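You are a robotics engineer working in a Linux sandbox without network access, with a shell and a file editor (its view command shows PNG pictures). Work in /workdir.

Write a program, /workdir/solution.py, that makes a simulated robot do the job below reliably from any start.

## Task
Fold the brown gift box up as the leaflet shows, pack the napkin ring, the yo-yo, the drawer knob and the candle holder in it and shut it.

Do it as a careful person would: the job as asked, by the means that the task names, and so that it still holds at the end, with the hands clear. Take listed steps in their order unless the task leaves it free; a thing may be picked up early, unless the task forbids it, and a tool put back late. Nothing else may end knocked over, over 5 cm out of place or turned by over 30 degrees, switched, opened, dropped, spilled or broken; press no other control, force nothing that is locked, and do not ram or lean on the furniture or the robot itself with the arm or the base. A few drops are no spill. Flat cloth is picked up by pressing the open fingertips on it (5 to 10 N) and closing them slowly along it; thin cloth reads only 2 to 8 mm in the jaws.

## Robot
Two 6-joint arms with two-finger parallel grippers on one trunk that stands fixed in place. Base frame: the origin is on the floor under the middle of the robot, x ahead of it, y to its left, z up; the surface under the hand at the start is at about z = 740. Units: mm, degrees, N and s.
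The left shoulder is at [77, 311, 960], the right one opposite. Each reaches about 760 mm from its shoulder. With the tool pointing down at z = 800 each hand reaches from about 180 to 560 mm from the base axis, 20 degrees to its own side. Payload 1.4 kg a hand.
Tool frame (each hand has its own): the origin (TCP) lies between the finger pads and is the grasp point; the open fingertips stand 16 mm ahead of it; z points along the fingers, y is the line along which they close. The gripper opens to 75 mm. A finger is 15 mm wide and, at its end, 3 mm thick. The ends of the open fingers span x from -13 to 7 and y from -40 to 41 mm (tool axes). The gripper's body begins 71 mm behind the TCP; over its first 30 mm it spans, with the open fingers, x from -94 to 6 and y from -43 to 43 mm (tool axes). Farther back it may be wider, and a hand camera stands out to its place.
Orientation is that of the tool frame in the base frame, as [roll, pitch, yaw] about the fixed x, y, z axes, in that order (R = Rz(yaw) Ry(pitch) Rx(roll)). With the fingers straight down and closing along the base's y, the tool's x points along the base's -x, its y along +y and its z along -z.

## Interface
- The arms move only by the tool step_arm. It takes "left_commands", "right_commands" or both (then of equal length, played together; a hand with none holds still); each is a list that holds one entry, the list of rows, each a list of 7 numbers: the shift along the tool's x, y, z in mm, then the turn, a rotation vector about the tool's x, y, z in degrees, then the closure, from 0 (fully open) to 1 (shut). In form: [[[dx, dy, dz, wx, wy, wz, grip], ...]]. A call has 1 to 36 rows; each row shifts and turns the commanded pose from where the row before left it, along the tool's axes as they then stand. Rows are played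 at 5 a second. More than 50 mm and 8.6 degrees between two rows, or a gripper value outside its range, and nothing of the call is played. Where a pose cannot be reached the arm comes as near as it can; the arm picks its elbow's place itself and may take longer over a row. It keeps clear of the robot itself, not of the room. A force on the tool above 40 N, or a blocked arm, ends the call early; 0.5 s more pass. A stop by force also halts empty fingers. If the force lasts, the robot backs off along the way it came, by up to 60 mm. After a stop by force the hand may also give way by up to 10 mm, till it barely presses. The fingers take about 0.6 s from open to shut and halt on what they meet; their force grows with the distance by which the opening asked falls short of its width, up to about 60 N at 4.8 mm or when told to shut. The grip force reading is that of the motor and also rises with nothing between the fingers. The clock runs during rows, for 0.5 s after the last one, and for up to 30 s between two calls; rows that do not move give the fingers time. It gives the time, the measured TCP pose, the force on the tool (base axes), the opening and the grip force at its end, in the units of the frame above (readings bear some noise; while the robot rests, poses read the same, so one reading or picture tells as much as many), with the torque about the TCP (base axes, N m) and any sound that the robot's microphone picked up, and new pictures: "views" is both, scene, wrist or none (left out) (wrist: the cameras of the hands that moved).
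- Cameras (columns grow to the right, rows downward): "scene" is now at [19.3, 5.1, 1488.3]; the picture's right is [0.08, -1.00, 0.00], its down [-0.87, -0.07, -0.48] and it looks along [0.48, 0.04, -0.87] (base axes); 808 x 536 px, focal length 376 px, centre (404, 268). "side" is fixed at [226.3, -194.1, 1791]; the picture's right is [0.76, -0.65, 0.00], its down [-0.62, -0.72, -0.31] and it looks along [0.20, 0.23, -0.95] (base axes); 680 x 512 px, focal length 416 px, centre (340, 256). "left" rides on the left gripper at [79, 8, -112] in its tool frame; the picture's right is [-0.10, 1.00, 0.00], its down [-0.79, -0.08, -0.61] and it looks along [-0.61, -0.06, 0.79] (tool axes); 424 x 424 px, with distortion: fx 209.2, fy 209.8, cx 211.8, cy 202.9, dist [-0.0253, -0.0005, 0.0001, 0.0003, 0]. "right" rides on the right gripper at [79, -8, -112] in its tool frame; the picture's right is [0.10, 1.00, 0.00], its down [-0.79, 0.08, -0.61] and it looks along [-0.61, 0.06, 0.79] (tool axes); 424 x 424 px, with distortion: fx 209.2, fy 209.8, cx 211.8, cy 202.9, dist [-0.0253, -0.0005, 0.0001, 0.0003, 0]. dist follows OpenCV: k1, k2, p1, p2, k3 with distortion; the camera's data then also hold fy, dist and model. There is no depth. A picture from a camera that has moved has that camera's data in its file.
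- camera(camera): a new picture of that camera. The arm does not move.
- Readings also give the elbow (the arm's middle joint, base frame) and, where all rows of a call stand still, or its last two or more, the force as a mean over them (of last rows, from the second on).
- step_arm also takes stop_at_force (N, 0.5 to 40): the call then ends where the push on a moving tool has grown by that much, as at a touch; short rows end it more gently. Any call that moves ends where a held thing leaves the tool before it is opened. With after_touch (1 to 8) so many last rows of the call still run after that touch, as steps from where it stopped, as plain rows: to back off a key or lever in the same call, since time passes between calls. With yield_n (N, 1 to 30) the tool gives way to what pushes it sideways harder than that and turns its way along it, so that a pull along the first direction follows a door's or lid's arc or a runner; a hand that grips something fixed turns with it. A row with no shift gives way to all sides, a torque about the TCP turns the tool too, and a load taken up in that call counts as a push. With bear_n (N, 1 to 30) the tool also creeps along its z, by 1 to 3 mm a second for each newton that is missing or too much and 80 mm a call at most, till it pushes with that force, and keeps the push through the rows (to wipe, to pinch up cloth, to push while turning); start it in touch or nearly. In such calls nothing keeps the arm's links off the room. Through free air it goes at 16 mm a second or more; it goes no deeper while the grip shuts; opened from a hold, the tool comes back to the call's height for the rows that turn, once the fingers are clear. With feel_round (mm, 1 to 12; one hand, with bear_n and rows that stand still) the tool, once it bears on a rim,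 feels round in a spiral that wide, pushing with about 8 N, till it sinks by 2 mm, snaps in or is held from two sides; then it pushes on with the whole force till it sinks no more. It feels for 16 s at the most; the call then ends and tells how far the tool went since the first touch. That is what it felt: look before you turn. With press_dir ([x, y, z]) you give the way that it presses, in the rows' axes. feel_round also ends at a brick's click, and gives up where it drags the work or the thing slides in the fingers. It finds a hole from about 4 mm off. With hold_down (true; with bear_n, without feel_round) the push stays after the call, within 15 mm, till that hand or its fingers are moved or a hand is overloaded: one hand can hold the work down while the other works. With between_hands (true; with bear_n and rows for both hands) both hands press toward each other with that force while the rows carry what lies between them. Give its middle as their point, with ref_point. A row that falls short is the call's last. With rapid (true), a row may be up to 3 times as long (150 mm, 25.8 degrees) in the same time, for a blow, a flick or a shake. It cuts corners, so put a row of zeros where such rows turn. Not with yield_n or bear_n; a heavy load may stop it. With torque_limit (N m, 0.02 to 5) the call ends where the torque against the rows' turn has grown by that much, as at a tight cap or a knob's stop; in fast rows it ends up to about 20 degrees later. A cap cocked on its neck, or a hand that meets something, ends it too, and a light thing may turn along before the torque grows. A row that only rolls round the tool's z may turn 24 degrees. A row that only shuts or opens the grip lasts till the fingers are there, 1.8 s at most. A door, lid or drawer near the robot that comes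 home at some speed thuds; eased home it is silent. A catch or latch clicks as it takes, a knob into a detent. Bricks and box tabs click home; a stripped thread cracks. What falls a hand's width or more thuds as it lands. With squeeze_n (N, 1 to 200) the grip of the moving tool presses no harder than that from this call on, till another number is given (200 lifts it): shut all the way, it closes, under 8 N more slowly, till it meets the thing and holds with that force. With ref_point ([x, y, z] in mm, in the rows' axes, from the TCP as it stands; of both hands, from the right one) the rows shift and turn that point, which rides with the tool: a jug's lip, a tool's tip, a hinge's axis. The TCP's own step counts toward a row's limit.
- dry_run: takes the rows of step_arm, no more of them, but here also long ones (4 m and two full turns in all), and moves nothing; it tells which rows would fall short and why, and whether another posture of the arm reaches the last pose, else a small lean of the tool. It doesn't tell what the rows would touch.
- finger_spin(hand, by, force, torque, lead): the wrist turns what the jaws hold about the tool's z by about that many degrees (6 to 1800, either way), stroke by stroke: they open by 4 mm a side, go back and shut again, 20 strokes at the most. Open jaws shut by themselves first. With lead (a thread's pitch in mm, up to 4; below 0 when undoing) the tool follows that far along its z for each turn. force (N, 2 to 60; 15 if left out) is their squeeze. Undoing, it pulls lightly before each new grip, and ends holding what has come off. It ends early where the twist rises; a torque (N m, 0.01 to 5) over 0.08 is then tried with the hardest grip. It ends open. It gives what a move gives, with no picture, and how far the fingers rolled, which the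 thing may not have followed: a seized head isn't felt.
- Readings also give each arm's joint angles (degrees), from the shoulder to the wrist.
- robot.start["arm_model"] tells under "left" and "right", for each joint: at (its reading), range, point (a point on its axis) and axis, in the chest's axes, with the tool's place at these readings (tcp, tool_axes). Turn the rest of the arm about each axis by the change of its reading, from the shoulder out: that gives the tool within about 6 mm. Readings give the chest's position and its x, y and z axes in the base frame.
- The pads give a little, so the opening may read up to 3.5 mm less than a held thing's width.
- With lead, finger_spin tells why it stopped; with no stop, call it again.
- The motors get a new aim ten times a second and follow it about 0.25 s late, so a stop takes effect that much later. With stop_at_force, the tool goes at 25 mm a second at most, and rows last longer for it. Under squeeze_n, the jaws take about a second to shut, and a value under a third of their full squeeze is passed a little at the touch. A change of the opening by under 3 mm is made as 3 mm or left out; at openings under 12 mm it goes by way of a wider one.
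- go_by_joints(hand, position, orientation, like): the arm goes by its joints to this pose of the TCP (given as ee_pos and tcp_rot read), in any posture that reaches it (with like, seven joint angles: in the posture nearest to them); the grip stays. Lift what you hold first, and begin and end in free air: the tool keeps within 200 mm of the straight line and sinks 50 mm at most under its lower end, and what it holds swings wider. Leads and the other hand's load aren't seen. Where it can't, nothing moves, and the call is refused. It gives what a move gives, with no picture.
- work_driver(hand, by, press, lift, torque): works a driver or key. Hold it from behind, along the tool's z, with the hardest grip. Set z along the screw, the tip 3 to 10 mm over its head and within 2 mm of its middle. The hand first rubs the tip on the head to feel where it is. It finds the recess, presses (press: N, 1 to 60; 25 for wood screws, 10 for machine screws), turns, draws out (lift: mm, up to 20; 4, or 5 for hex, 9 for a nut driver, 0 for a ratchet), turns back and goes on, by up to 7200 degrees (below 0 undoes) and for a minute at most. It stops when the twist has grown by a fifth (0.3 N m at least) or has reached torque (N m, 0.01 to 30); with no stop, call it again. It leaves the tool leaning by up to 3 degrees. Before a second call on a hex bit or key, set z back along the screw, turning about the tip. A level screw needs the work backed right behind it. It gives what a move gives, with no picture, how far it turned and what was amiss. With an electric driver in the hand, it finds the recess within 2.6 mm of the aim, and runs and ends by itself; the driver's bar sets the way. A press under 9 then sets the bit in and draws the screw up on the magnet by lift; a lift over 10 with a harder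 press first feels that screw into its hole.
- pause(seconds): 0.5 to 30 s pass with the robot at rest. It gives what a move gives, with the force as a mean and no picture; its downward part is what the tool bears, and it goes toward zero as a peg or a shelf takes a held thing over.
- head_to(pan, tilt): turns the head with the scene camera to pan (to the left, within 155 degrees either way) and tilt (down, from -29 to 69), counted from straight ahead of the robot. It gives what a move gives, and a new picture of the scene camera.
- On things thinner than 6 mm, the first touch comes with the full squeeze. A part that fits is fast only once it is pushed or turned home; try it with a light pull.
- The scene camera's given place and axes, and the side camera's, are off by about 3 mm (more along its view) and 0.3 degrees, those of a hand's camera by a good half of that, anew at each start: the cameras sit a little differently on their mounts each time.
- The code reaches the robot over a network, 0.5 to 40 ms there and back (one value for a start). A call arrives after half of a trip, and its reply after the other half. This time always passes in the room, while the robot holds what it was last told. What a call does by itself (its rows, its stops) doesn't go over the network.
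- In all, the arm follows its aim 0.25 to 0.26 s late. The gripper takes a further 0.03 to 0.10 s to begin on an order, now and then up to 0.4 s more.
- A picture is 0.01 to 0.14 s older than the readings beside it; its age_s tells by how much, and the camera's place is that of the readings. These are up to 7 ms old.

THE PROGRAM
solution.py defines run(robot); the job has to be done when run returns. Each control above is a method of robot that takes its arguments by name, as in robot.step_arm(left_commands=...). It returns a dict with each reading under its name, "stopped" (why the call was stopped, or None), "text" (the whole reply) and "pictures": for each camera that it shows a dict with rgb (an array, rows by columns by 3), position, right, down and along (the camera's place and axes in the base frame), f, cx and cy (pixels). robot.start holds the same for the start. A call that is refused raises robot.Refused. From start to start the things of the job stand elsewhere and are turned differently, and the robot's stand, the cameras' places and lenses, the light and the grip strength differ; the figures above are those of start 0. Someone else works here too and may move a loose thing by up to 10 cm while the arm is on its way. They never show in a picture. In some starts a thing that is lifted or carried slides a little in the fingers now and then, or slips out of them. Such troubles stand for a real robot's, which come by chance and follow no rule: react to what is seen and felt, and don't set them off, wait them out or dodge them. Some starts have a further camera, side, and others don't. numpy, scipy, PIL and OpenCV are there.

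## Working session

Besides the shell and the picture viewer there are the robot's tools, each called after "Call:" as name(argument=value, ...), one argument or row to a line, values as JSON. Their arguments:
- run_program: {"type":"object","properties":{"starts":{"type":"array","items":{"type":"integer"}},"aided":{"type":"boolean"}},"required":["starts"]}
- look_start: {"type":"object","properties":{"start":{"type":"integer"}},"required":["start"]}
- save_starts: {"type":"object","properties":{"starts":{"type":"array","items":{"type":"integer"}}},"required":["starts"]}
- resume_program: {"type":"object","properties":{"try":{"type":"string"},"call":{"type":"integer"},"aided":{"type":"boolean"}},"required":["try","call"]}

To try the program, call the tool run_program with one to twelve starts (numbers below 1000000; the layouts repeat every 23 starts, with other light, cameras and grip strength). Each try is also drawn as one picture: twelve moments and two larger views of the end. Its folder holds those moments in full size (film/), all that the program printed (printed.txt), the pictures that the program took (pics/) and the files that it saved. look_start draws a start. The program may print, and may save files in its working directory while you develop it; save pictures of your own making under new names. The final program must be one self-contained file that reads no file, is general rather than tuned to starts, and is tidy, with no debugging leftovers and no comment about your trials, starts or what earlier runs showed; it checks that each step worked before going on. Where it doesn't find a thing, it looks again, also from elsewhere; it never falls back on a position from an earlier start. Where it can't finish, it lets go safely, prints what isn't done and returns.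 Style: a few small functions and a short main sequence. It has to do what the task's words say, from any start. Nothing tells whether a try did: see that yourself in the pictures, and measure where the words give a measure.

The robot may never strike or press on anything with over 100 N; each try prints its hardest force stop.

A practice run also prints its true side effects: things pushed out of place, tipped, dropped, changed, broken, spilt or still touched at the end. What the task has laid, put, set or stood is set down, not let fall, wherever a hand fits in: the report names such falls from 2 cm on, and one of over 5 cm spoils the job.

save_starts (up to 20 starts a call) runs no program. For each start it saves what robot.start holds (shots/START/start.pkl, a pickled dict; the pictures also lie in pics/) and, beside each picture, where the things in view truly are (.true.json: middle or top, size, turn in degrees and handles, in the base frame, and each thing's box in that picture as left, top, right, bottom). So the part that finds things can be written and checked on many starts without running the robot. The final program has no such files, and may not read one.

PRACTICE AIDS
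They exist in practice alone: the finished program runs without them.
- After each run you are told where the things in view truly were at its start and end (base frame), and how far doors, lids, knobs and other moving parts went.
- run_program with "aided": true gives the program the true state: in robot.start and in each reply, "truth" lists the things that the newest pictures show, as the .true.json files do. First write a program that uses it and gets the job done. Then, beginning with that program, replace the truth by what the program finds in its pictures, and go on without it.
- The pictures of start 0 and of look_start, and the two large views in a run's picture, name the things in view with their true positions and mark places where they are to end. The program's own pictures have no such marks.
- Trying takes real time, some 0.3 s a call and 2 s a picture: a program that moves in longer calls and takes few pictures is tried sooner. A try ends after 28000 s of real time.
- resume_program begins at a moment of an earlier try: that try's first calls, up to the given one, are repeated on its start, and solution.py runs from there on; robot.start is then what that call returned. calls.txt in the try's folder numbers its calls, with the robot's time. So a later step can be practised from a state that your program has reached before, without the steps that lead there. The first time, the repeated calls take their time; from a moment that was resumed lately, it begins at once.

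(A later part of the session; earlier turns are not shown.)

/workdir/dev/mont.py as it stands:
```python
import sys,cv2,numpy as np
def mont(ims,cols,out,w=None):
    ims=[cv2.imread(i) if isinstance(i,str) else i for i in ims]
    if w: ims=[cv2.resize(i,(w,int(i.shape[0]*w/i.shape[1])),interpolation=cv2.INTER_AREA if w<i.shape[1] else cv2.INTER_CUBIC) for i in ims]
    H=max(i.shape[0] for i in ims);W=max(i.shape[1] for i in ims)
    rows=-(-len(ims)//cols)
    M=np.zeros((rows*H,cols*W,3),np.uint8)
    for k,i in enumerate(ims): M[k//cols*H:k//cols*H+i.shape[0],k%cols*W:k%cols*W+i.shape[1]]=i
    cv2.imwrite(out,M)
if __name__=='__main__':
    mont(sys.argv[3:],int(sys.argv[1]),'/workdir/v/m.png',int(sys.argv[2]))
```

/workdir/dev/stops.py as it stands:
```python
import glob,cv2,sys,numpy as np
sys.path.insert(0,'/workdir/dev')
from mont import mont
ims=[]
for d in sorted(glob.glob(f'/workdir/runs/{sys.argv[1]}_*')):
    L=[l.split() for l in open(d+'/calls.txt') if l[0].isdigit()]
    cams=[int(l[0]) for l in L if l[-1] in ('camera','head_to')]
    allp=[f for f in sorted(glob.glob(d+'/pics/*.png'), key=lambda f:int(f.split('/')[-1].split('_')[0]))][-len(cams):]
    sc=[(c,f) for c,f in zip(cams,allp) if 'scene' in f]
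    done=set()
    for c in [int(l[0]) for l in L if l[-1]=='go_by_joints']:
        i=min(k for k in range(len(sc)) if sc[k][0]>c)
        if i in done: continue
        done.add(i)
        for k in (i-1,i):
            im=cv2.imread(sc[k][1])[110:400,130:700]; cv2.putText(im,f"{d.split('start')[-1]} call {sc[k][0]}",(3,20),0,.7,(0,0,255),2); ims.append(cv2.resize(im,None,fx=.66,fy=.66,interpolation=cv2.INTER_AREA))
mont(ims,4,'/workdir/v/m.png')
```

View /workdir/runs/167_start197/film.png

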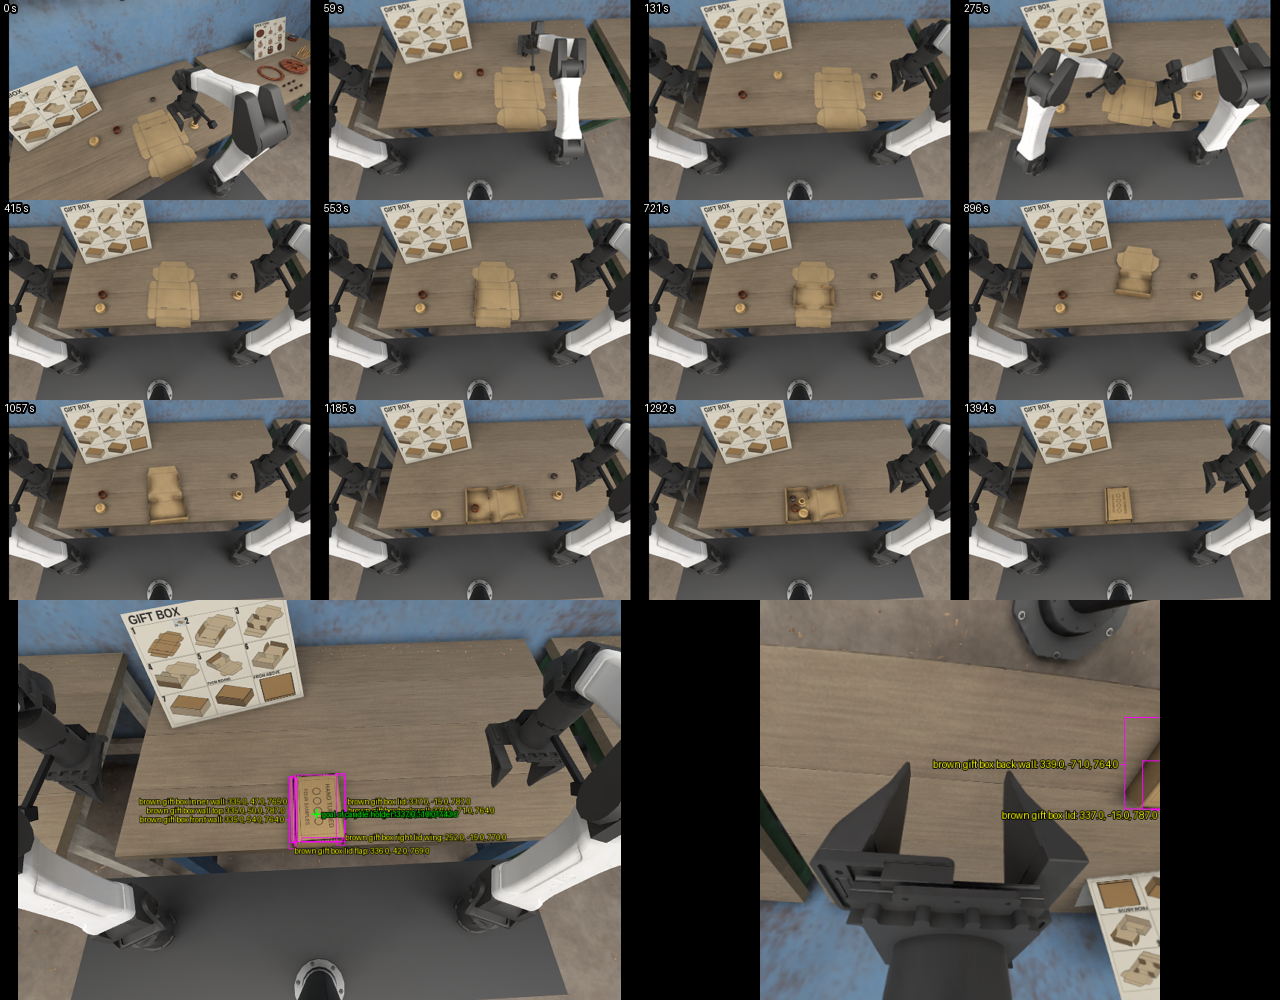

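View /workdir/v/m.png

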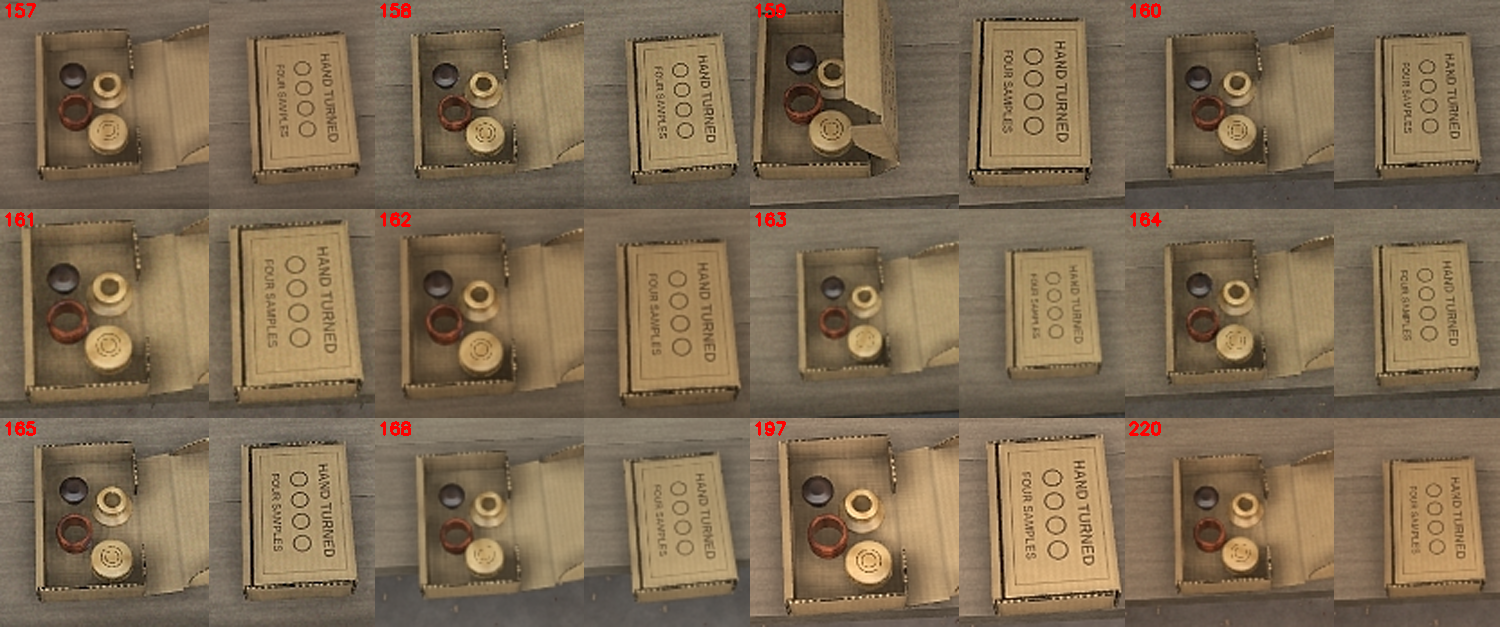

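```bash
cd /workdir && python3 dev/stops.py 167; ls runs/167_start159/pics | grep scene.png | tail -22 | tr '\n' ' '; echo; grep -n go_by runs/167_start220/calls.txt; head -5 runs/167_start220/calls.txt; cat runs/167_start220/printed.txt; ls runs/167_start220/pics | grep png | tr '\n' ' '
```

```text
233_scene.png 250_scene.png 285_scene.png 321_scene.png 343_scene.png 364_scene.png 376_scene.png 387_scene.png 399_scene.png 441_scene.png 452_scene.png 489_scene.png 533_scene.png 545_scene.png 576_scene.png 597_scene.png 618_scene.png 637_scene.png 655_scene.png 720_scene.png 788_scene.png 863_scene.png 
131:131 205.8 s go_by_joints
134:134 209.7 s go_by_joints
149:149 243.4 s go_by_joints
152:152 247.4 s go_by_joints
484:484 954.4 s go_by_joints
487:487 960.6 s go_by_joints
1 1.3 s head_to
2 2.6 s step_arm
3 4.2 s step_arm
4 4.2 s camera
5 8.6 s step_arm
Trouble: an arm was stopped
Trouble: an arm was stopped
Trouble: a thing is no longer where it was
The box is folded, packed and shut.
000_left.png 000_right.png 000_scene.png 000_side.png 001_scene.png 004_scene.png 006_left.png 009_left.png 011_left.png 014_left.png 016_scene.png 018_right.png 021_right.png 023_right.png 026_right.png 028_scene.png 033_right.png 044_right.png 066_scene.png 071_left.png 082_left.png 104_scene.png 108_left.png 119_left.png 140_scene.png 161_scene.png 181_scene.png 202_scene.png 223_scene.png 244_scene.png 264_scene.png 284_scene.png 286_left.png 288_left.png 290_left.png 292_left.png 294_scene.png 296_right.png 298_right.png 300_right.png 302_right.png 304_scene.png 321_scene.png 338_scene.png 374_scene.png 407_scene.png 428_scene.png 449_scene.png 461_scene.png 472_scene.png 484_scene.png 531_scene.png 542_scene.png 588_scene.png 629_scene.png 641_scene.png 671_scene.png 675_left.png 692_scene.png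 696_left.png 699_scene.png 703_left.png 720_scene.png 724_right.png 740_scene.png 744_right.png 761_scene.png 811_scene.png 
```

View /workdir/v/m.png

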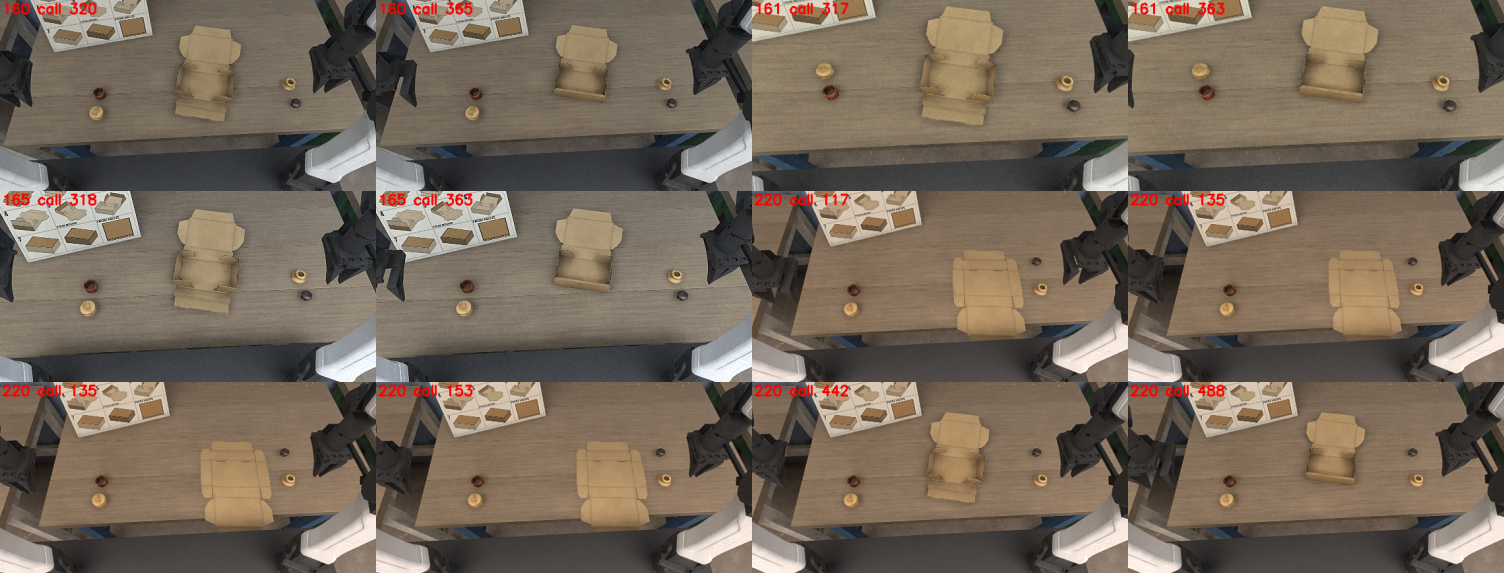

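View /workdir/runs/167_start159/film.png

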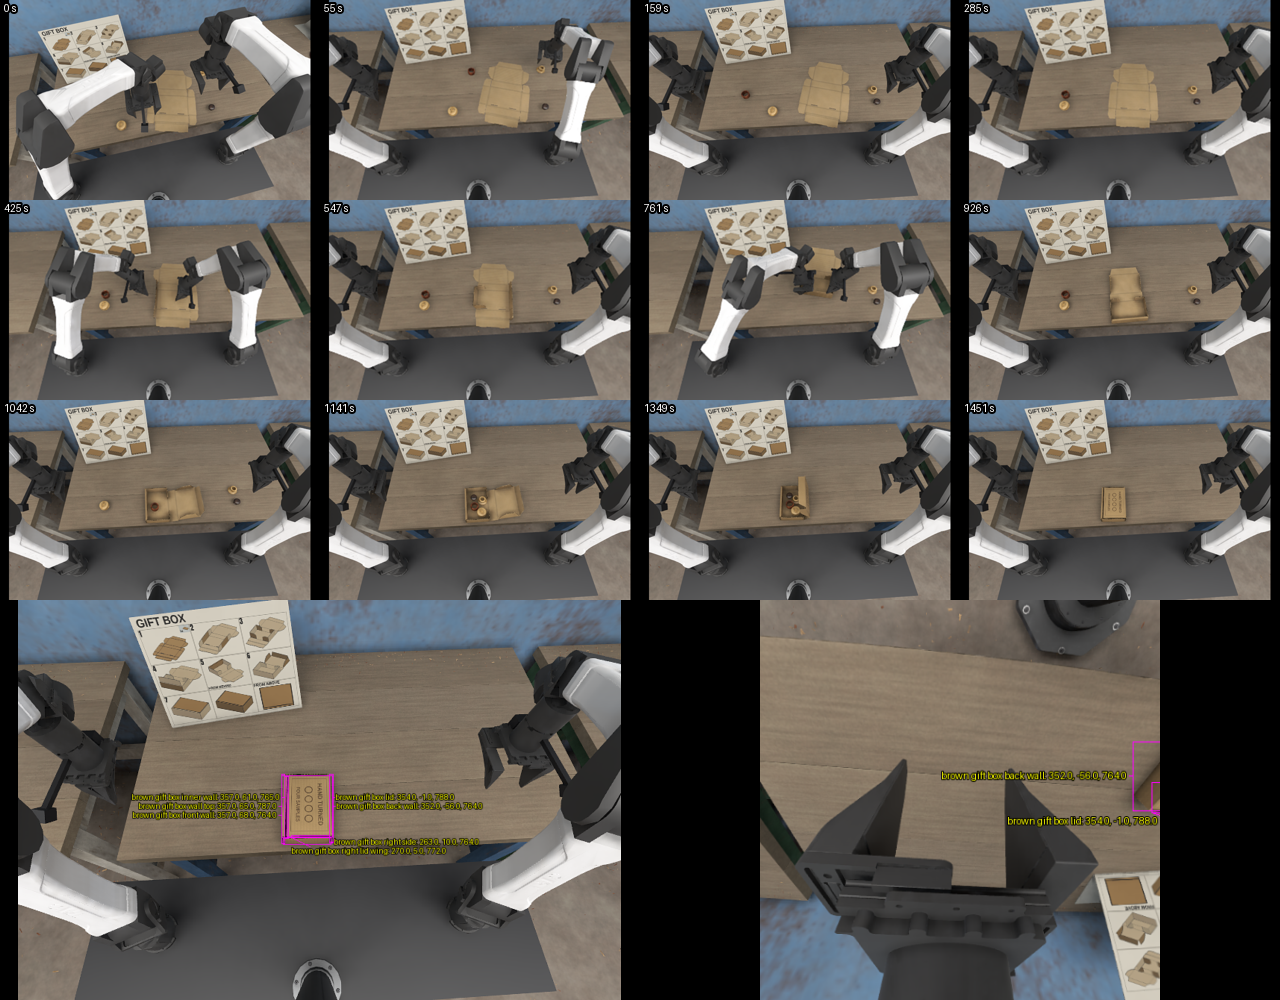

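```bash
cd /workdir && python3 - <<'E'
import cv2,numpy as np
ims=[cv2.resize(cv2.imread(f'runs/167_start159/pics/{k}_scene.png')[200:330,320:520],None,fx=1.8,fy=1.8,interpolation=cv2.INTER_CUBIC) for k in (655,720,788,863)]
cv2.imwrite('v/s159.png',np.hstack(ims))
E
cmp solution.py dev/final_v5.py && echo same
```

```text
same
```

View /workdir/v/s159.png

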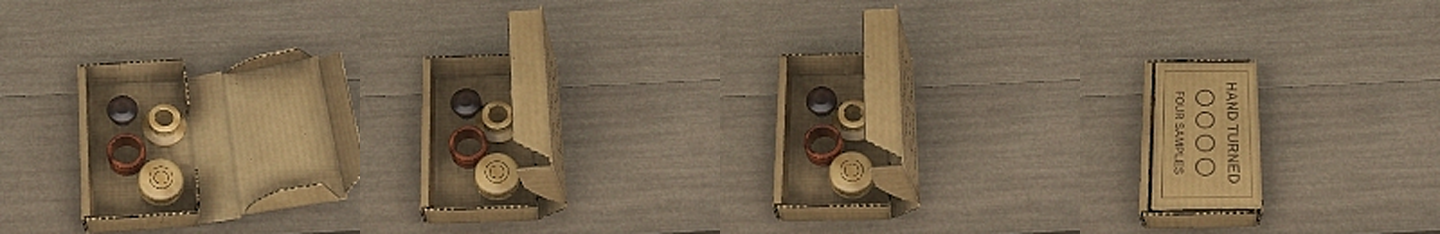

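Call:
run_program(
  starts=[166,167,169,170,171,172,173,175,176,177,178,179],
  aided=false,
)

```text
start 166: the program ran to its end; ended at 1154 s after 614 calls; force stops 0; side effects: none; picture: runs/168_start166/film.png
truly, at the start (base frame, mm): brown gift box middle [337.0, 38.0, 741.0], turned -73.0 degrees; napkin ring middle [250.0, 224.0, 754.0], turned 79.0 degrees; brown gift box inside top [338.0, 39.0, 743.0], turned -73.0 degrees; yo-yo middle [374.0, 356.0, 754.0], turned -119.0 degrees; drawer knob middle [444.0, -117.0, 753.0], turned -161.0 degrees; candle holder middle [281.0, -197.0, 753.0], turned -131.0 degrees; brown gift box right front ear middle [288.0, -96.0, 741.0], turned to -0.0 degrees (shut 90.0, open 0.0); brown gift box right side middle [371.0, -71.0, 741.0], turned to 0.0 degrees (shut 90.0, open 0.0); brown gift box front wall middle [256.0, 13.0, 741.0], turned to -0.0 degrees (shut 90.0, open 0.0); brown gift box wall top middle [232.0, 5.0, 741.0], turned to -0.0 degrees (shut 90.0, open 0.0); brown gift box right back ear middle [451.0, -46.0, 741.0], turned to 0.0 degrees (shut 90.0, open 0.0); brown gift box inner wall middle [207.0, -2.0, 741.0], turned to 0.0 degrees (shut 90.0, open 0.0); brown gift box back wall middle [417.0, 63.0, 741.0], turned to -0.0 degrees (shut 90.0, open 0.0); brown gift box left side middle [303.0, 147.0, 741.0], turned to 0.0 degrees (shut 90.0, open 0.0); brown gift box left front ear middle [220.0, 121.0, 741.0], turned to -0.0 degrees (shut 90.0, open 0.0); brown gift box left back ear middle [383.0, 172.0, 741.0], turned to 0.0 degrees (shut 90.0, open 0.0)
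truly, at the end (base frame, mm): brown gift box middle [339.0, -3.0, 741.0], turned -180.0 degrees; napkin ring middle [329.0, 17.0, 757.0], turned 23.0 degrees; brown gift box inside top [339.0, -5.0, 743.0], turned -180.0 degrees; yo-yo middle [292.0, -13.0, 757.0], turned -77.0 degrees; drawer knob middle [382.0, 19.0, 756.0], turned 135.0 degrees; candle holder middle [359.0, -32.0, 756.0], turned -175.0 degrees; brown gift box back wall middle [340.0, -66.0, 764.0], turned to 87.2 degrees (shut 90.0, open 0.0); brown gift box wall top middle [339.0, 56.0, 787.0], turned to 88.7 degrees (shut 90.0, open 0.0); brown gift box front wall middle [339.0, 59.0, 764.0], turned to 89.3 degrees (shut 90.0, open 0.0); brown gift box right front ear middle [276.0, 55.0, 764.0], turned to 89.6 degrees (shut 90.0, open 0.0); brown gift box inner wall middle [339.0, 52.0, 765.0], turned to 90.4 degrees (shut 90.0, open 0.0); brown gift box left back ear middle [406.0, -61.0, 764.0], turned to 89.3 degrees (shut 90.0, open 0.0); brown gift box lid flap middle [339.0, 47.0, 768.0], turned to 86.6 degrees (shut 90.0, open 0.0); brown gift box left front ear middle [402.0, 56.0, 764.0], turned to 89.6 degrees (shut 90.0, open 0.0); box leaflet middle [710.0, 379.0, 873.0], turned -72.0 degrees; brown gift box lid middle [339.0, -10.0, 786.0], turned to 92.9 degrees (shut 90.0, open 0.0)
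truly, parts that move: brown gift box right front ear turns from 90 (shut) to 0 (open) degrees: -0 at the start, -8.5 to 159.4 on the way, 89.6 at the end; brown gift box right side turns from 90 (shut) to 0 (open) degrees: 0 at the start, -0.1 to 138.6 on the way, 89.2 at the end; brown gift box front wall turns from 90 (shut) to 0 (open) degrees: -0 at the start, -0 to 90 on the way, 89.3 at the end; brown gift box wall top turns from 90 (shut) to 0 (open) degrees: -0 at the start, -0 to 97.3 on the way, 88.7 at the end; brown gift box right back ear turns from 90 (shut) to 0 (open) degrees: 0 at the start, -8.5 to 166.3 on the way, 89.3 at the end; brown gift box inner wall turns from 90 (shut) to 0 (open) degrees: 0 at the start, 0 to 107.9 on the way, 90.4 at the end; brown gift box back wall turns from 90 (shut) to 0 (open) degrees: -0 at the start, -0.2 to 90.6 on the way, 87.2 at the end; brown gift box left side turns from 90 (shut) to 0 (open) degrees: 0 at the start, -0.1 to 140.9 on the way, 89.2 at the end
The box is folded, packed and shut.

start 167: the program ran to its end; ended at 1210 s after 662 calls; force stops 0; side effects: none; picture: runs/168_start167/film.png
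truly, at the start (base frame, mm): brown gift box middle [452.0, -10.0, 741.0], turned -70.0 degrees; napkin ring middle [436.0, 200.0, 754.0], turned -112.0 degrees; brown gift box inside top [454.0, -10.0, 743.0], turned -70.0 degrees; yo-yo middle [306.0, 176.0, 754.0], turned -39.0 degrees; drawer knob middle [434.0, -240.0, 753.0], turned 69.0 degrees; candle holder middle [449.0, -374.0, 753.0], turned -159.0 degrees; brown gift box left front ear middle [332.0, 67.0, 741.0], turned to -0.0 degrees (shut 90.0, open 0.0); brown gift box inner wall middle [325.0, -57.0, 741.0], turned to 0.0 degrees (shut 90.0, open 0.0); brown gift box wall top middle [349.0, -48.0, 741.0], turned to -0.0 degrees (shut 90.0, open 0.0); brown gift box right front ear middle [410.0, -147.0, 741.0], turned to -0.0 degrees (shut 90.0, open 0.0); brown gift box left side middle [413.0, 97.0, 741.0], turned to 0.0 degrees (shut 90.0, open 0.0); brown gift box front wall middle [373.0, -39.0, 741.0], turned to -0.0 degrees (shut 90.0, open 0.0); brown gift box left back ear middle [492.0, 125.0, 741.0], turned to 0.0 degrees (shut 90.0, open 0.0); brown gift box right side middle [491.0, -118.0, 741.0], turned to 0.0 degrees (shut 90.0, open 0.0); brown gift box back wall middle [531.0, 19.0, 741.0], turned to -0.0 degrees (shut 90.0, open 0.0); brown gift box left lid wing middle [573.0, 144.0, 741.0], turned to 0.0 degrees (shut 90.0, open 0.0)
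truly, at the end (base frame, mm): brown gift box middle [344.0, -5.0, 741.0], turned -179.0 degrees; brown gift box inside top [344.0, -7.0, 743.0], turned -179.0 degrees; yo-yo middle [289.0, -13.0, 757.0], turned 9.0 degrees; drawer knob middle [383.0, 12.0, 756.0], turned 9.0 degrees; candle holder middle [363.0, -33.0, 756.0], turned 144.0 degrees; brown gift box back wall middle [344.0, -68.0, 764.0], turned to 87.3 degrees (shut 90.0, open 0.0); brown gift box wall top middle [343.0, 53.0, 787.0], turned to 84.5 degrees (shut 90.0, open 0.0); brown gift box right back ear middle [278.0, -64.0, 764.0], turned to 89.5 degrees (shut 90.0, open 0.0); brown gift box front wall middle [343.0, 57.0, 764.0], turned to 89.4 degrees (shut 90.0, open 0.0); brown gift box inner wall middle [343.0, 50.0, 765.0], turned to 94.5 degrees (shut 90.0, open 0.0); brown gift box left back ear middle [410.0, -63.0, 764.0], turned to 89.4 degrees (shut 90.0, open 0.0); brown gift box lid flap middle [343.0, 45.0, 766.0], turned to 85.6 degrees (shut 90.0, open 0.0); brown gift box left front ear middle [406.0, 54.0, 764.0], turned to 89.6 degrees (shut 90.0, open 0.0); brown gift box lid middle [344.0, -12.0, 785.0], turned to 94.1 degrees (shut 90.0, open 0.0); brown gift box right lid wing middle [259.0, -11.0, 769.0], turned to 98.7 degrees (shut 90.0, open 0.0); brown gift box right side middle [252.0, -6.0, 764.0], turned to 89.4 degrees (shut 90.0, open 0.0)
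truly, parts that move: brown gift box left front ear turns from 90 (shut) to 0 (open) degrees: -0 at the start, -16 to 161.9 on the way, 89.6 at the end; brown gift box inner wall turns from 90 (shut) to 0 (open) degrees: 0 at the start, 0 to 109.4 on the way, 94.5 at the end; brown gift box wall top turns from 90 (shut) to 0 (open) degrees: -0 at the start, -0 to 84.5 on the way, 84.5 at the end; brown gift box right front ear turns from 90 (shut) to 0 (open) degrees: -0 at the start, -15.6 to 162.9 on the way, 89.6 at the end; brown gift box left side turns from 90 (shut) to 0 (open) degrees: 0 at the start, -0.1 to 142 on the way, 89.4 at the end; brown gift box front wall turns from 90 (shut) to 0 (open) degrees: -0 at the start, -0 to 90.6 on the way, 89.4 at the end; brown gift box left back ear turns from 90 (shut) to 0 (open) degrees: 0 at the start, -16 to 165.2 on the way, 89.4 at the end; brown gift box right side turns from 90 (shut) to 0 (open) degrees: 0 at the start, -0.1 to 141.9 on the way, 89.4 at the end
Trouble: a thing is no longer where it was
The box is folded, packed and shut.

start 169: the program ran to its end; ended at 1160 s after 619 calls; force stops 0; side effects: none; picture: runs/168_start169/film.png
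truly, at the start (base frame, mm): brown gift box middle [331.0, 11.0, 741.0], turned -94.0 degrees; napkin ring middle [407.0, 230.0, 754.0], turned -12.0 degrees; brown gift box inside top [333.0, 11.0, 743.0], turned -94.0 degrees; yo-yo middle [282.0, 300.0, 754.0], turned 101.0 degrees; drawer knob middle [238.0, -162.0, 753.0], turned 57.0 degrees; candle holder middle [342.0, -235.0, 753.0], turned 2.0 degrees; brown gift box left side middle [338.0, 125.0, 741.0], turned to 0.0 degrees (shut 90.0, open 0.0); brown gift box left back ear middle [422.0, 120.0, 741.0], turned to 0.0 degrees (shut 90.0, open 0.0); brown gift box left front ear middle [252.0, 131.0, 741.0], turned to -0.0 degrees (shut 90.0, open 0.0); brown gift box right front ear middle [237.0, -97.0, 741.0], turned to -0.0 degrees (shut 90.0, open 0.0); brown gift box right side middle [324.0, -103.0, 741.0], turned to 0.0 degrees (shut 90.0, open 0.0); brown gift box left lid wing middle [503.0, 104.0, 741.0], turned to 0.0 degrees (shut 90.0, open 0.0); brown gift box front wall middle [247.0, 17.0, 741.0], turned to -0.0 degrees (shut 90.0, open 0.0); brown gift box wall top middle [221.0, 18.0, 741.0], turned to -0.0 degrees (shut 90.0, open 0.0); brown gift box inner wall middle [196.0, 20.0, 741.0], turned to 0.0 degrees (shut 90.0, open 0.0); brown gift box back wall middle [415.0, 6.0, 741.0], turned to -0.0 degrees (shut 90.0, open 0.0)
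truly, at the end (base frame, mm): brown gift box middle [340.0, 1.0, 741.0], turned -179.0 degrees; napkin ring middle [328.0, 18.0, 757.0], turned -66.0 degrees; brown gift box inside top [340.0, -1.0, 743.0], turned -179.0 degrees; yo-yo middle [287.0, -8.0, 757.0], turned 176.0 degrees; drawer knob middle [383.0, 18.0, 756.0], turned -5.0 degrees; candle holder middle [361.0, -23.0, 756.0], turned -47.0 degrees; box leaflet middle [653.0, 390.0, 873.0], turned -82.0 degrees; brown gift box wall top middle [339.0, 60.0, 787.0], turned to 89.3 degrees (shut 90.0, open 0.0); brown gift box back wall middle [341.0, -62.0, 764.0], turned to 87.2 degrees (shut 90.0, open 0.0); brown gift box front wall middle [339.0, 63.0, 764.0], turned to 89.3 degrees (shut 90.0, open 0.0); brown gift box right back ear middle [274.0, -58.0, 764.0], turned to 89.3 degrees (shut 90.0, open 0.0); brown gift box right front ear middle [276.0, 59.0, 764.0], turned to 89.6 degrees (shut 90.0, open 0.0); brown gift box inner wall middle [339.0, 56.0, 764.0], turned to 89.8 degrees (shut 90.0, open 0.0); brown gift box lid flap middle [339.0, 51.0, 768.0], turned to 86.6 degrees (shut 90.0, open 0.0); brown gift box left front ear middle [403.0, 60.0, 764.0], turned to 89.6 degrees (shut 90.0, open 0.0); brown gift box left back ear middle [407.0, -57.0, 764.0], turned to 89.3 degrees (shut 90.0, open 0.0)
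truly, parts that move: brown gift box left side turns from 90 (shut) to 0 (open) degrees: 0 at the start, -0.1 to 142.6 on the way, 89.2 at the end; brown gift box left back ear turns from 90 (shut) to 0 (open) degrees: 0 at the start, -17.2 to 168.6 on the way, 89.3 at the end; brown gift box left front ear turns from 90 (shut) to 0 (open) degrees: -0 at the start, -17.2 to 162.7 on the way, 89.6 at the end; brown gift box right front ear turns from 90 (shut) to 0 (open) degrees: -0 at the start, -8.8 to 160.4 on the way, 89.6 at the end; brown gift box right side turns from 90 (shut) to 0 (open) degrees: 0 at the start, -0.1 to 138.8 on the way, 89.2 at the end; brown gift box left lid wing turns from 90 (shut) to 0 (open) degrees: 0 at the start, 0 to 172 on the way, 102.5 at the end; brown gift box front wall turns from 90 (shut) to 0 (open) degrees: -0 at the start, -0 to 89.9 on the way, 89.3 at the end; brown gift box wall top turns from 90 (shut) to 0 (open) degrees: -0 at the start, -0 to 98 on the way, 89.3 at the end
The box is folded, packed and shut.

start 170: the program ran to its end; ended at 1174 s after 629 calls; force stops 0; side effects: none; picture: runs/168_start170/film.png
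truly, at the start (base frame, mm): brown gift box middle [408.0, -135.0, 741.0], turned -64.0 degrees; napkin ring middle [454.0, 169.0, 754.0], turned 12.0 degrees; brown gift box inside top [409.0, -134.0, 743.0], turned -64.0 degrees; yo-yo middle [358.0, 172.0, 754.0], turned 93.0 degrees; drawer knob middle [327.0, -356.0, 753.0], turned -112.0 degrees; candle holder middle [425.0, -428.0, 753.0], turned -164.0 degrees; brown gift box left front ear middle [280.0, -70.0, 741.0], turned to -0.0 degrees (shut 90.0, open 0.0); brown gift box inner wall middle [286.0, -194.0, 741.0], turned to 0.0 degrees (shut 90.0, open 0.0); brown gift box left side middle [358.0, -32.0, 741.0], turned to 0.0 degrees (shut 90.0, open 0.0); brown gift box wall top middle [309.0, -183.0, 741.0], turned to -0.0 degrees (shut 90.0, open 0.0); brown gift box front wall middle [332.0, -172.0, 741.0], turned to -0.0 degrees (shut 90.0, open 0.0); brown gift box right front ear middle [379.0, -276.0, 741.0], turned to -0.0 degrees (shut 90.0, open 0.0); brown gift box left back ear middle [433.0, 4.0, 741.0], turned to 0.0 degrees (shut 90.0, open 0.0); brown gift box right side middle [457.0, -238.0, 741.0], turned to 0.0 degrees (shut 90.0, open 0.0); brown gift box left lid wing middle [512.0, 30.0, 741.0], turned to 0.0 degrees (shut 90.0, open 0.0); brown gift box back wall middle [484.0, -98.0, 741.0], turned to -0.0 degrees (shut 90.0, open 0.0)
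truly, at the end (base frame, mm): brown gift box middle [340.0, -4.0, 741.0], turned -179.0 degrees; napkin ring middle [330.0, 12.0, 757.0], turned -46.0 degrees; brown gift box inside top [340.0, -6.0, 743.0], turned -179.0 degrees; yo-yo middle [290.0, -16.0, 757.0], turned 138.0 degrees; drawer knob middle [380.0, 18.0, 756.0], turned -173.0 degrees; candle holder middle [364.0, -23.0, 756.0], turned 145.0 degrees; brown gift box back wall middle [341.0, -67.0, 764.0], turned to 87.4 degrees (shut 90.0, open 0.0); brown gift box wall top middle [340.0, 54.0, 786.0], turned to 90.9 degrees (shut 90.0, open 0.0); brown gift box right back ear middle [275.0, -63.0, 764.0], turned to 89.4 degrees (shut 90.0, open 0.0); brown gift box front wall middle [340.0, 58.0, 764.0], turned to 89.3 degrees (shut 90.0, open 0.0); brown gift box inner wall middle [340.0, 50.0, 764.0], turned to 88.2 degrees (shut 90.0, open 0.0); brown gift box left back ear middle [407.0, -62.0, 764.0], turned to 89.5 degrees (shut 90.0, open 0.0); brown gift box lid flap middle [340.0, 46.0, 763.0], turned to 84.4 degrees (shut 90.0, open 0.0); brown gift box left front ear middle [403.0, 55.0, 764.0], turned to 89.6 degrees (shut 90.0, open 0.0); brown gift box lid middle [340.0, -11.0, 784.0], turned to 95.2 degrees (shut 90.0, open 0.0); box leaflet middle [711.0, 282.0, 873.0], turned -74.0 degrees
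truly, parts that move: brown gift box left front ear turns from 90 (shut) to 0 (open) degrees: -0 at the start, -17.2 to 163 on the way, 89.6 at the end; brown gift box inner wall turns from 90 (shut) to 0 (open) degrees: 0 at the start, 0 to 108.2 on the way, 88.2 at the end; brown gift box left side turns from 90 (shut) to 0 (open) degrees: 0 at the start, -0.1 to 142.5 on the way, 89.6 at the end; brown gift box wall top turns from 90 (shut) to 0 (open) degrees: -0 at the start, -0 to 96.6 on the way, 90.9 at the end; brown gift box front wall turns from 90 (shut) to 0 (open) degrees: -0 at the start, -0 to 90.6 on the way, 89.3 at the end; brown gift box right front ear turns from 90 (shut) to 0 (open) degrees: -0 at the start, -12.2 to 160.8 on the way, 89.6 at the end; brown gift box left back ear turns from 90 (shut) to 0 (open) degrees: 0 at the start, -17.1 to 169.7 on the way, 89.5 at the end; brown gift box right side turns from 90 (shut) to 0 (open) degrees: 0 at the start, -0.1 to 140.3 on the way, 89.6 at the end
Trouble: a thing is no longer where it was
The box is folded, packed and shut.

start 171: the program ran to its end; ended at 1160 s after 613 calls; force stops 0; side effects: none; picture: runs/168_start171/film.png
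truly, at the start (base frame, mm): brown gift box middle [418.0, 91.0, 741.0], turned -111.0 degrees; napkin ring middle [473.0, 356.0, 754.0], turned -132.0 degrees; brown gift box inside top [420.0, 90.0, 743.0], turned -111.0 degrees; yo-yo middle [306.0, 279.0, 754.0], turned -171.0 degrees; drawer knob middle [349.0, -119.0, 753.0], turned -106.0 degrees; candle holder middle [442.0, -123.0, 753.0], turned -132.0 degrees; brown gift box left front ear middle [379.0, 229.0, 741.0], turned to -0.0 degrees (shut 90.0, open 0.0); brown gift box inner wall middle [292.0, 141.0, 741.0], turned to 0.0 degrees (shut 90.0, open 0.0); brown gift box wall top middle [315.0, 131.0, 741.0], turned to -0.0 degrees (shut 90.0, open 0.0); brown gift box right front ear middle [296.0, 17.0, 741.0], turned to -0.0 degrees (shut 90.0, open 0.0); brown gift box front wall middle [339.0, 122.0, 741.0], turned to -0.0 degrees (shut 90.0, open 0.0); brown gift box right side middle [376.0, -15.0, 741.0], turned to 0.0 degrees (shut 90.0, open 0.0); brown gift box left side middle [460.0, 197.0, 741.0], turned to 0.0 degrees (shut 90.0, open 0.0); brown gift box right back ear middle [454.0, -46.0, 741.0], turned to 0.0 degrees (shut 90.0, open 0.0); brown gift box left back ear middle [537.0, 166.0, 741.0], turned to 0.0 degrees (shut 90.0, open 0.0); brown gift box back wall middle [496.0, 60.0, 741.0], turned to -0.0 degrees (shut 90.0, open 0.0)
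truly, at the end (base frame, mm): brown gift box middle [335.0, -8.0, 741.0], turned -179.0 degrees; brown gift box inside top [335.0, -10.0, 743.0], turned -179.0 degrees; yo-yo middle [287.0, -21.0, 757.0], turned -125.0 degrees; drawer knob middle [376.0, 14.0, 756.0], turned -165.0 degrees; box leaflet middle [666.0, 426.0, 873.0], turned -79.0 degrees; brown gift box back wall middle [336.0, -71.0, 764.0], turned to 87.2 degrees (shut 90.0, open 0.0); brown gift box wall top middle [334.0, 51.0, 787.0], turned to 83.9 degrees (shut 90.0, open 0.0); brown gift box front wall middle [334.0, 54.0, 764.0], turned to 89.4 degrees (shut 90.0, open 0.0); brown gift box right front ear middle [270.0, 49.0, 764.0], turned to 89.6 degrees (shut 90.0, open 0.0); brown gift box left back ear middle [403.0, -65.0, 764.0], turned to 89.3 degrees (shut 90.0, open 0.0); brown gift box inner wall middle [334.0, 47.0, 765.0], turned to 95.1 degrees (shut 90.0, open 0.0); brown gift box lid flap middle [334.0, 42.0, 770.0], turned to 87.3 degrees (shut 90.0, open 0.0); brown gift box left front ear middle [397.0, 52.0, 764.0], turned to 89.6 degrees (shut 90.0, open 0.0); brown gift box lid middle [335.0, -15.0, 787.0], turned to 92.1 degrees (shut 90.0, open 0.0); brown gift box right lid wing middle [252.0, -14.0, 771.0], turned to 102.4 degrees (shut 90.0, open 0.0)
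truly, parts that move: brown gift box left front ear turns from 90 (shut) to 0 (open) degrees: -0 at the start, -12 to 162.9 on the way, 89.6 at the end; brown gift box inner wall turns from 90 (shut) to 0 (open) degrees: 0 at the start, 0 to 108.2 on the way, 95.1 at the end; brown gift box wall top turns from 90 (shut) to 0 (open) degrees: -0 at the start, -0 to 84.2 on the way, 83.9 at the end; brown gift box right front ear turns from 90 (shut) to 0 (open) degrees: -0 at the start, -13.8 to 160.7 on the way, 89.6 at the end; brown gift box front wall turns from 90 (shut) to 0 (open) degrees: -0 at the start, -0 to 90.5 on the way, 89.4 at the end; brown gift box right side turns from 90 (shut) to 0 (open) degrees: 0 at the start, -0.1 to 141.1 on the way, 89 at the end; brown gift box left side turns from 90 (shut) to 0 (open) degrees: 0 at the start, -0.1 to 140.3 on the way, 89 at the end; brown gift box right back ear turns from 90 (shut) to 0 (open) degrees: 0 at the start, -13.8 to 164.9 on the way, 89.3 at the end
The box is folded, packed and shut.

start 172: the program ran to its end; ended at 1252 s after 674 calls; force stops 0; side effects: none; picture: runs/168_start172/film.png
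truly, at the start (base frame, mm): brown gift box middle [311.0, -63.0, 741.0], turned -62.0 degrees; napkin ring middle [501.0, 224.0, 754.0], turned 48.0 degrees; brown gift box inside top [312.0, -62.0, 743.0], turned -62.0 degrees; yo-yo middle [214.0, 181.0, 754.0], turned 46.0 degrees; drawer knob middle [299.0, -266.0, 753.0], turned 71.0 degrees; candle holder middle [237.0, -376.0, 753.0], turned 147.0 degrees; brown gift box left side middle [257.0, 38.0, 741.0], turned to 0.0 degrees (shut 90.0, open 0.0); brown gift box left back ear middle [330.0, 77.0, 741.0], turned to 0.0 degrees (shut 90.0, open 0.0); brown gift box left front ear middle [180.0, -4.0, 741.0], turned to -0.0 degrees (shut 90.0, open 0.0); brown gift box back wall middle [385.0, -23.0, 741.0], turned to -0.0 degrees (shut 90.0, open 0.0); brown gift box left lid wing middle [408.0, 107.0, 741.0], turned to 0.0 degrees (shut 90.0, open 0.0); brown gift box front wall middle [236.0, -103.0, 741.0], turned to -0.0 degrees (shut 90.0, open 0.0); brown gift box right front ear middle [288.0, -204.0, 741.0], turned to -0.0 degrees (shut 90.0, open 0.0); brown gift box right side middle [365.0, -164.0, 741.0], turned to 0.0 degrees (shut 90.0, open 0.0); brown gift box wall top middle [214.0, -115.0, 741.0], turned to -0.0 degrees (shut 90.0, open 0.0); brown gift box lid middle [455.0, 14.0, 741.0], turned to -0.0 degrees (shut 90.0, open 0.0)
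truly, at the end (base frame, mm): brown gift box middle [344.0, 3.0, 741.0], turned -179.0 degrees; napkin ring middle [330.0, 23.0, 757.0], turned -7.0 degrees; brown gift box inside top [344.0, 1.0, 743.0], turned -179.0 degrees; yo-yo middle [290.0, -12.0, 757.0], turned 94.0 degrees; drawer knob middle [386.0, 21.0, 756.0], turned 9.0 degrees; candle holder middle [366.0, -20.0, 756.0], turned 99.0 degrees; box leaflet middle [675.0, 330.0, 873.0], turned -82.0 degrees; brown gift box wall top middle [343.0, 61.0, 787.0], turned to 84.4 degrees (shut 90.0, open 0.0); brown gift box front wall middle [343.0, 64.0, 764.0], turned to 89.4 degrees (shut 90.0, open 0.0); brown gift box right front ear middle [280.0, 60.0, 764.0], turned to 89.6 degrees (shut 90.0, open 0.0); brown gift box back wall middle [344.0, -60.0, 764.0], turned to 87.2 degrees (shut 90.0, open 0.0); brown gift box inner wall middle [343.0, 57.0, 765.0], turned to 94.6 degrees (shut 90.0, open 0.0); brown gift box right back ear middle [278.0, -57.0, 764.0], turned to 89.3 degrees (shut 90.0, open 0.0); brown gift box lid flap middle [343.0, 53.0, 769.0], turned to 87.0 degrees (shut 90.0, open 0.0); brown gift box left front ear middle [406.0, 62.0, 764.0], turned to 89.6 degrees (shut 90.0, open 0.0); brown gift box left back ear middle [411.0, -55.0, 764.0], turned to 89.3 degrees (shut 90.0, open 0.0)
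truly, parts that move: brown gift box left side turns from 90 (shut) to 0 (open) degrees: 0 at the start, -0.1 to 142.9 on the way, 89.1 at the end; brown gift box left back ear turns from 90 (shut) to 0 (open) degrees: 0 at the start, -18 to 167 on the way, 89.3 at the end; brown gift box left front ear turns from 90 (shut) to 0 (open) degrees: -0 at the start, -18.1 to 163 on the way, 89.6 at the end; brown gift box back wall turns from 90 (shut) to 0 (open) degrees: -0 at the start, -0.3 to 90.6 on the way, 87.2 at the end; brown gift box left lid wing turns from 90 (shut) to 0 (open) degrees: 0 at the start, 0 to 172 on the way, 102.5 at the end; brown gift box front wall turns from 90 (shut) to 0 (open) degrees: -0 at the start, -0 to 90 on the way, 89.4 at the end; brown gift box right front ear turns from 90 (shut) to 0 (open) degrees: -0 at the start, -16.5 to 160.8 on the way, 89.6 at the end; brown gift box right side turns from 90 (shut) to 0 (open) degrees: 0 at the start, -0.1 to 142.2 on the way, 89.1 at the end
Trouble: a thing is no longer where it was
The box is folded, packed and shut.

start 173: the program ran to its end; ended at 1201 s after 631 calls; force stops 0; side effects: none; picture: runs/168_start173/film.png
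truly, at the start (base frame, mm): brown gift box middle [280.0, 52.0, 741.0], turned -119.0 degrees; napkin ring middle [295.0, 262.0, 754.0], turned -172.0 degrees; brown gift box inside top [281.0, 51.0, 743.0], turned -119.0 degrees; yo-yo middle [206.0, 269.0, 754.0], turned 16.0 degrees; drawer knob middle [192.0, -165.0, 753.0], turned -90.0 degrees; candle holder middle [376.0, -268.0, 753.0], turned 165.0 degrees; brown gift box right back ear middle [298.0, -89.0, 741.0], turned to 0.0 degrees (shut 90.0, open 0.0); brown gift box right side middle [225.0, -48.0, 741.0], turned to 0.0 degrees (shut 90.0, open 0.0); brown gift box left side middle [335.0, 151.0, 741.0], turned to 0.0 degrees (shut 90.0, open 0.0); brown gift box left front ear middle [259.0, 193.0, 741.0], turned to -0.0 degrees (shut 90.0, open 0.0); brown gift box left back ear middle [408.0, 111.0, 741.0], turned to 0.0 degrees (shut 90.0, open 0.0); brown gift box back wall middle [354.0, 11.0, 741.0], turned to -0.0 degrees (shut 90.0, open 0.0); brown gift box right lid wing middle [375.0, -120.0, 741.0], turned to 0.0 degrees (shut 90.0, open 0.0); brown gift box right front ear middle [149.0, -6.0, 741.0], turned to -0.0 degrees (shut 90.0, open 0.0); brown gift box lid middle [423.0, -28.0, 741.0], turned to -0.0 degrees (shut 90.0, open 0.0); brown gift box front wall middle [206.0, 92.0, 741.0], turned to -0.0 degrees (shut 90.0, open 0.0)
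truly, at the end (base frame, mm): brown gift box middle [345.0, 1.0, 741.0], turned -179.0 degrees; napkin ring middle [338.0, 19.0, 757.0], turned 136.0 degrees; yo-yo middle [302.0, -11.0, 757.0], turned 56.0 degrees; drawer knob middle [385.0, 25.0, 756.0], turned -149.0 degrees; candle holder middle [368.0, -20.0, 756.0], turned 117.0 degrees; brown gift box wall top middle [344.0, 60.0, 787.0], turned to 84.9 degrees (shut 90.0, open 0.0); brown gift box front wall middle [344.0, 63.0, 764.0], turned to 89.4 degrees (shut 90.0, open 0.0); brown gift box back wall middle [346.0, -62.0, 764.0], turned to 87.1 degrees (shut 90.0, open 0.0); brown gift box right front ear middle [280.0, 58.0, 765.0], turned to 89.6 degrees (shut 90.0, open 0.0); brown gift box inner wall middle [344.0, 56.0, 765.0], turned to 94.1 degrees (shut 90.0, open 0.0); brown gift box lid flap middle [344.0, 51.0, 771.0], turned to 87.9 degrees (shut 90.0, open 0.0); box leaflet middle [719.0, 371.0, 873.0], turned -79.0 degrees; brown gift box left front ear middle [407.0, 61.0, 765.0], turned to 89.6 degrees (shut 90.0, open 0.0); brown gift box left back ear middle [412.0, -56.0, 764.0], turned to 89.3 degrees (shut 90.0, open 0.0); brown gift box lid middle [345.0, -6.0, 788.0], turned to 91.4 degrees (shut 90.0, open 0.0)
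truly, parts that move: brown gift box right back ear turns from 90 (shut) to 0 (open) degrees: 0 at the start, -12.7 to 168.7 on the way, 89.3 at the end; brown gift box right side turns from 90 (shut) to 0 (open) degrees: 0 at the start, -0.1 to 140.6 on the way, 88.9 at the end; brown gift box left side turns from 90 (shut) to 0 (open) degrees: 0 at the start, 0 to 145 on the way, 89 at the end; brown gift box left front ear turns from 90 (shut) to 0 (open) degrees: -0 at the start, -23.8 to 163.4 on the way, 89.6 at the end; brown gift box left back ear turns from 90 (shut) to 0 (open) degrees: 0 at the start, -23.7 to 162.7 on the way, 89.3 at the end; brown gift box back wall turns from 90 (shut) to 0 (open) degrees: -0 at the start, -0 to 90.6 on the way, 87.1 at the end; brown gift box right lid wing turns from 90 (shut) to 0 (open) degrees: 0 at the start, 0 to 172 on the way, 98.4 at the end; brown gift box right front ear turns from 90 (shut) to 0 (open) degrees: -0 at the start, -12.7 to 165.2 on the way, 89.6 at the end
Trouble: a thing is no longer where it was
The box is folded, packed and shut.

start 175: the program ran to its end; ended at 1231 s after 663 calls; force stops 0; side effects: none; picture: runs/168_start175/film.png
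truly, at the start (base frame, mm): brown gift box middle [387.0, -31.0, 741.0], turned -119.0 degrees; napkin ring middle [293.0, -229.0, 754.0], turned -51.0 degrees; brown gift box inside top [389.0, -32.0, 743.0], turned -119.0 degrees; yo-yo middle [253.0, 168.0, 754.0], turned -18.0 degrees; drawer knob middle [326.0, -345.0, 753.0], turned 6.0 degrees; candle holder middle [450.0, -303.0, 753.0], turned 127.0 degrees; brown gift box inner wall middle [269.0, 36.0, 741.0], turned to 0.0 degrees (shut 90.0, open 0.0); brown gift box wall top middle [291.0, 23.0, 741.0], turned to -0.0 degrees (shut 90.0, open 0.0); brown gift box front wall middle [314.0, 10.0, 741.0], turned to -0.0 degrees (shut 90.0, open 0.0); brown gift box left front ear middle [367.0, 111.0, 741.0], turned to -0.0 degrees (shut 90.0, open 0.0); brown gift box right front ear middle [256.0, -88.0, 741.0], turned to -0.0 degrees (shut 90.0, open 0.0); brown gift box right side middle [332.0, -130.0, 741.0], turned to 0.0 degrees (shut 90.0, open 0.0); brown gift box right back ear middle [405.0, -171.0, 741.0], turned to 0.0 degrees (shut 90.0, open 0.0); brown gift box left side middle [443.0, 69.0, 741.0], turned to 0.0 degrees (shut 90.0, open 0.0); brown gift box right lid wing middle [482.0, -202.0, 741.0], turned to 0.0 degrees (shut 90.0, open 0.0); brown gift box back wall middle [461.0, -72.0, 741.0], turned to -0.0 degrees (shut 90.0, open 0.0)
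truly, at the end (base frame, mm): brown gift box middle [338.0, -7.0, 741.0], turned -179.0 degrees; napkin ring middle [327.0, 5.0, 757.0], turned -104.0 degrees; brown gift box inside top [338.0, -8.0, 743.0], turned -179.0 degrees; yo-yo middle [283.0, -19.0, 757.0], turned 31.0 degrees; drawer knob middle [380.0, 15.0, 756.0], turned -55.0 degrees; candle holder middle [360.0, -30.0, 756.0], turned 77.0 degrees; brown gift box back wall middle [339.0, -69.0, 764.0], turned to 87.4 degrees (shut 90.0, open 0.0); brown gift box right back ear middle [273.0, -66.0, 764.0], turned to 89.4 degrees (shut 90.0, open 0.0); brown gift box wall top middle [338.0, 52.0, 787.0], turned to 90.5 degrees (shut 90.0, open 0.0); brown gift box left back ear middle [405.0, -65.0, 764.0], turned to 89.4 degrees (shut 90.0, open 0.0); brown gift box front wall middle [338.0, 55.0, 764.0], turned to 89.3 degrees (shut 90.0, open 0.0); brown gift box inner wall middle [338.0, 48.0, 764.0], turned to 88.6 degrees (shut 90.0, open 0.0); brown gift box left front ear middle [401.0, 52.0, 764.0], turned to 89.6 degrees (shut 90.0, open 0.0); brown gift box lid flap middle [338.0, 44.0, 763.0], turned to 84.2 degrees (shut 90.0, open 0.0); brown gift box lid middle [338.0, -14.0, 784.0], turned to 95.4 degrees (shut 90.0, open 0.0); box leaflet middle [721.0, 294.0, 873.0], turned -74.0 degrees
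truly, parts that move: brown gift box inner wall turns from 90 (shut) to 0 (open) degrees: 0 at the start, 0 to 107.1 on the way, 88.6 at the end; brown gift box wall top turns from 90 (shut) to 0 (open) degrees: -0 at the start, -0 to 97.8 on the way, 90.5 at the end; brown gift box front wall turns from 90 (shut) to 0 (open) degrees: -0 at the start, -0 to 90.6 on the way, 89.3 at the end; brown gift box left front ear turns from 90 (shut) to 0 (open) degrees: -0 at the start, -20.7 to 164.9 on the way, 89.6 at the end; brown gift box right front ear turns from 90 (shut) to 0 (open) degrees: -0 at the start, -7.6 to 161.7 on the way, 89.6 at the end; brown gift box right side turns from 90 (shut) to 0 (open) degrees: 0 at the start, -0.1 to 138.2 on the way, 89.7 at the end; brown gift box right back ear turns from 90 (shut) to 0 (open) degrees: 0 at the start, -7.6 to 162.8 on the way, 89.4 at the end; brown gift box left side turns from 90 (shut) to 0 (open) degrees: 0 at the start, -0.1 to 143.7 on the way, 89.7 at the end
Trouble: a thing is no longer where it was
The box is folded, packed and shut.

start 176: the program ran to its end; ended at 1250 s after 666 calls; force stops 0; side effects: none; picture: runs/168_start176/film.png
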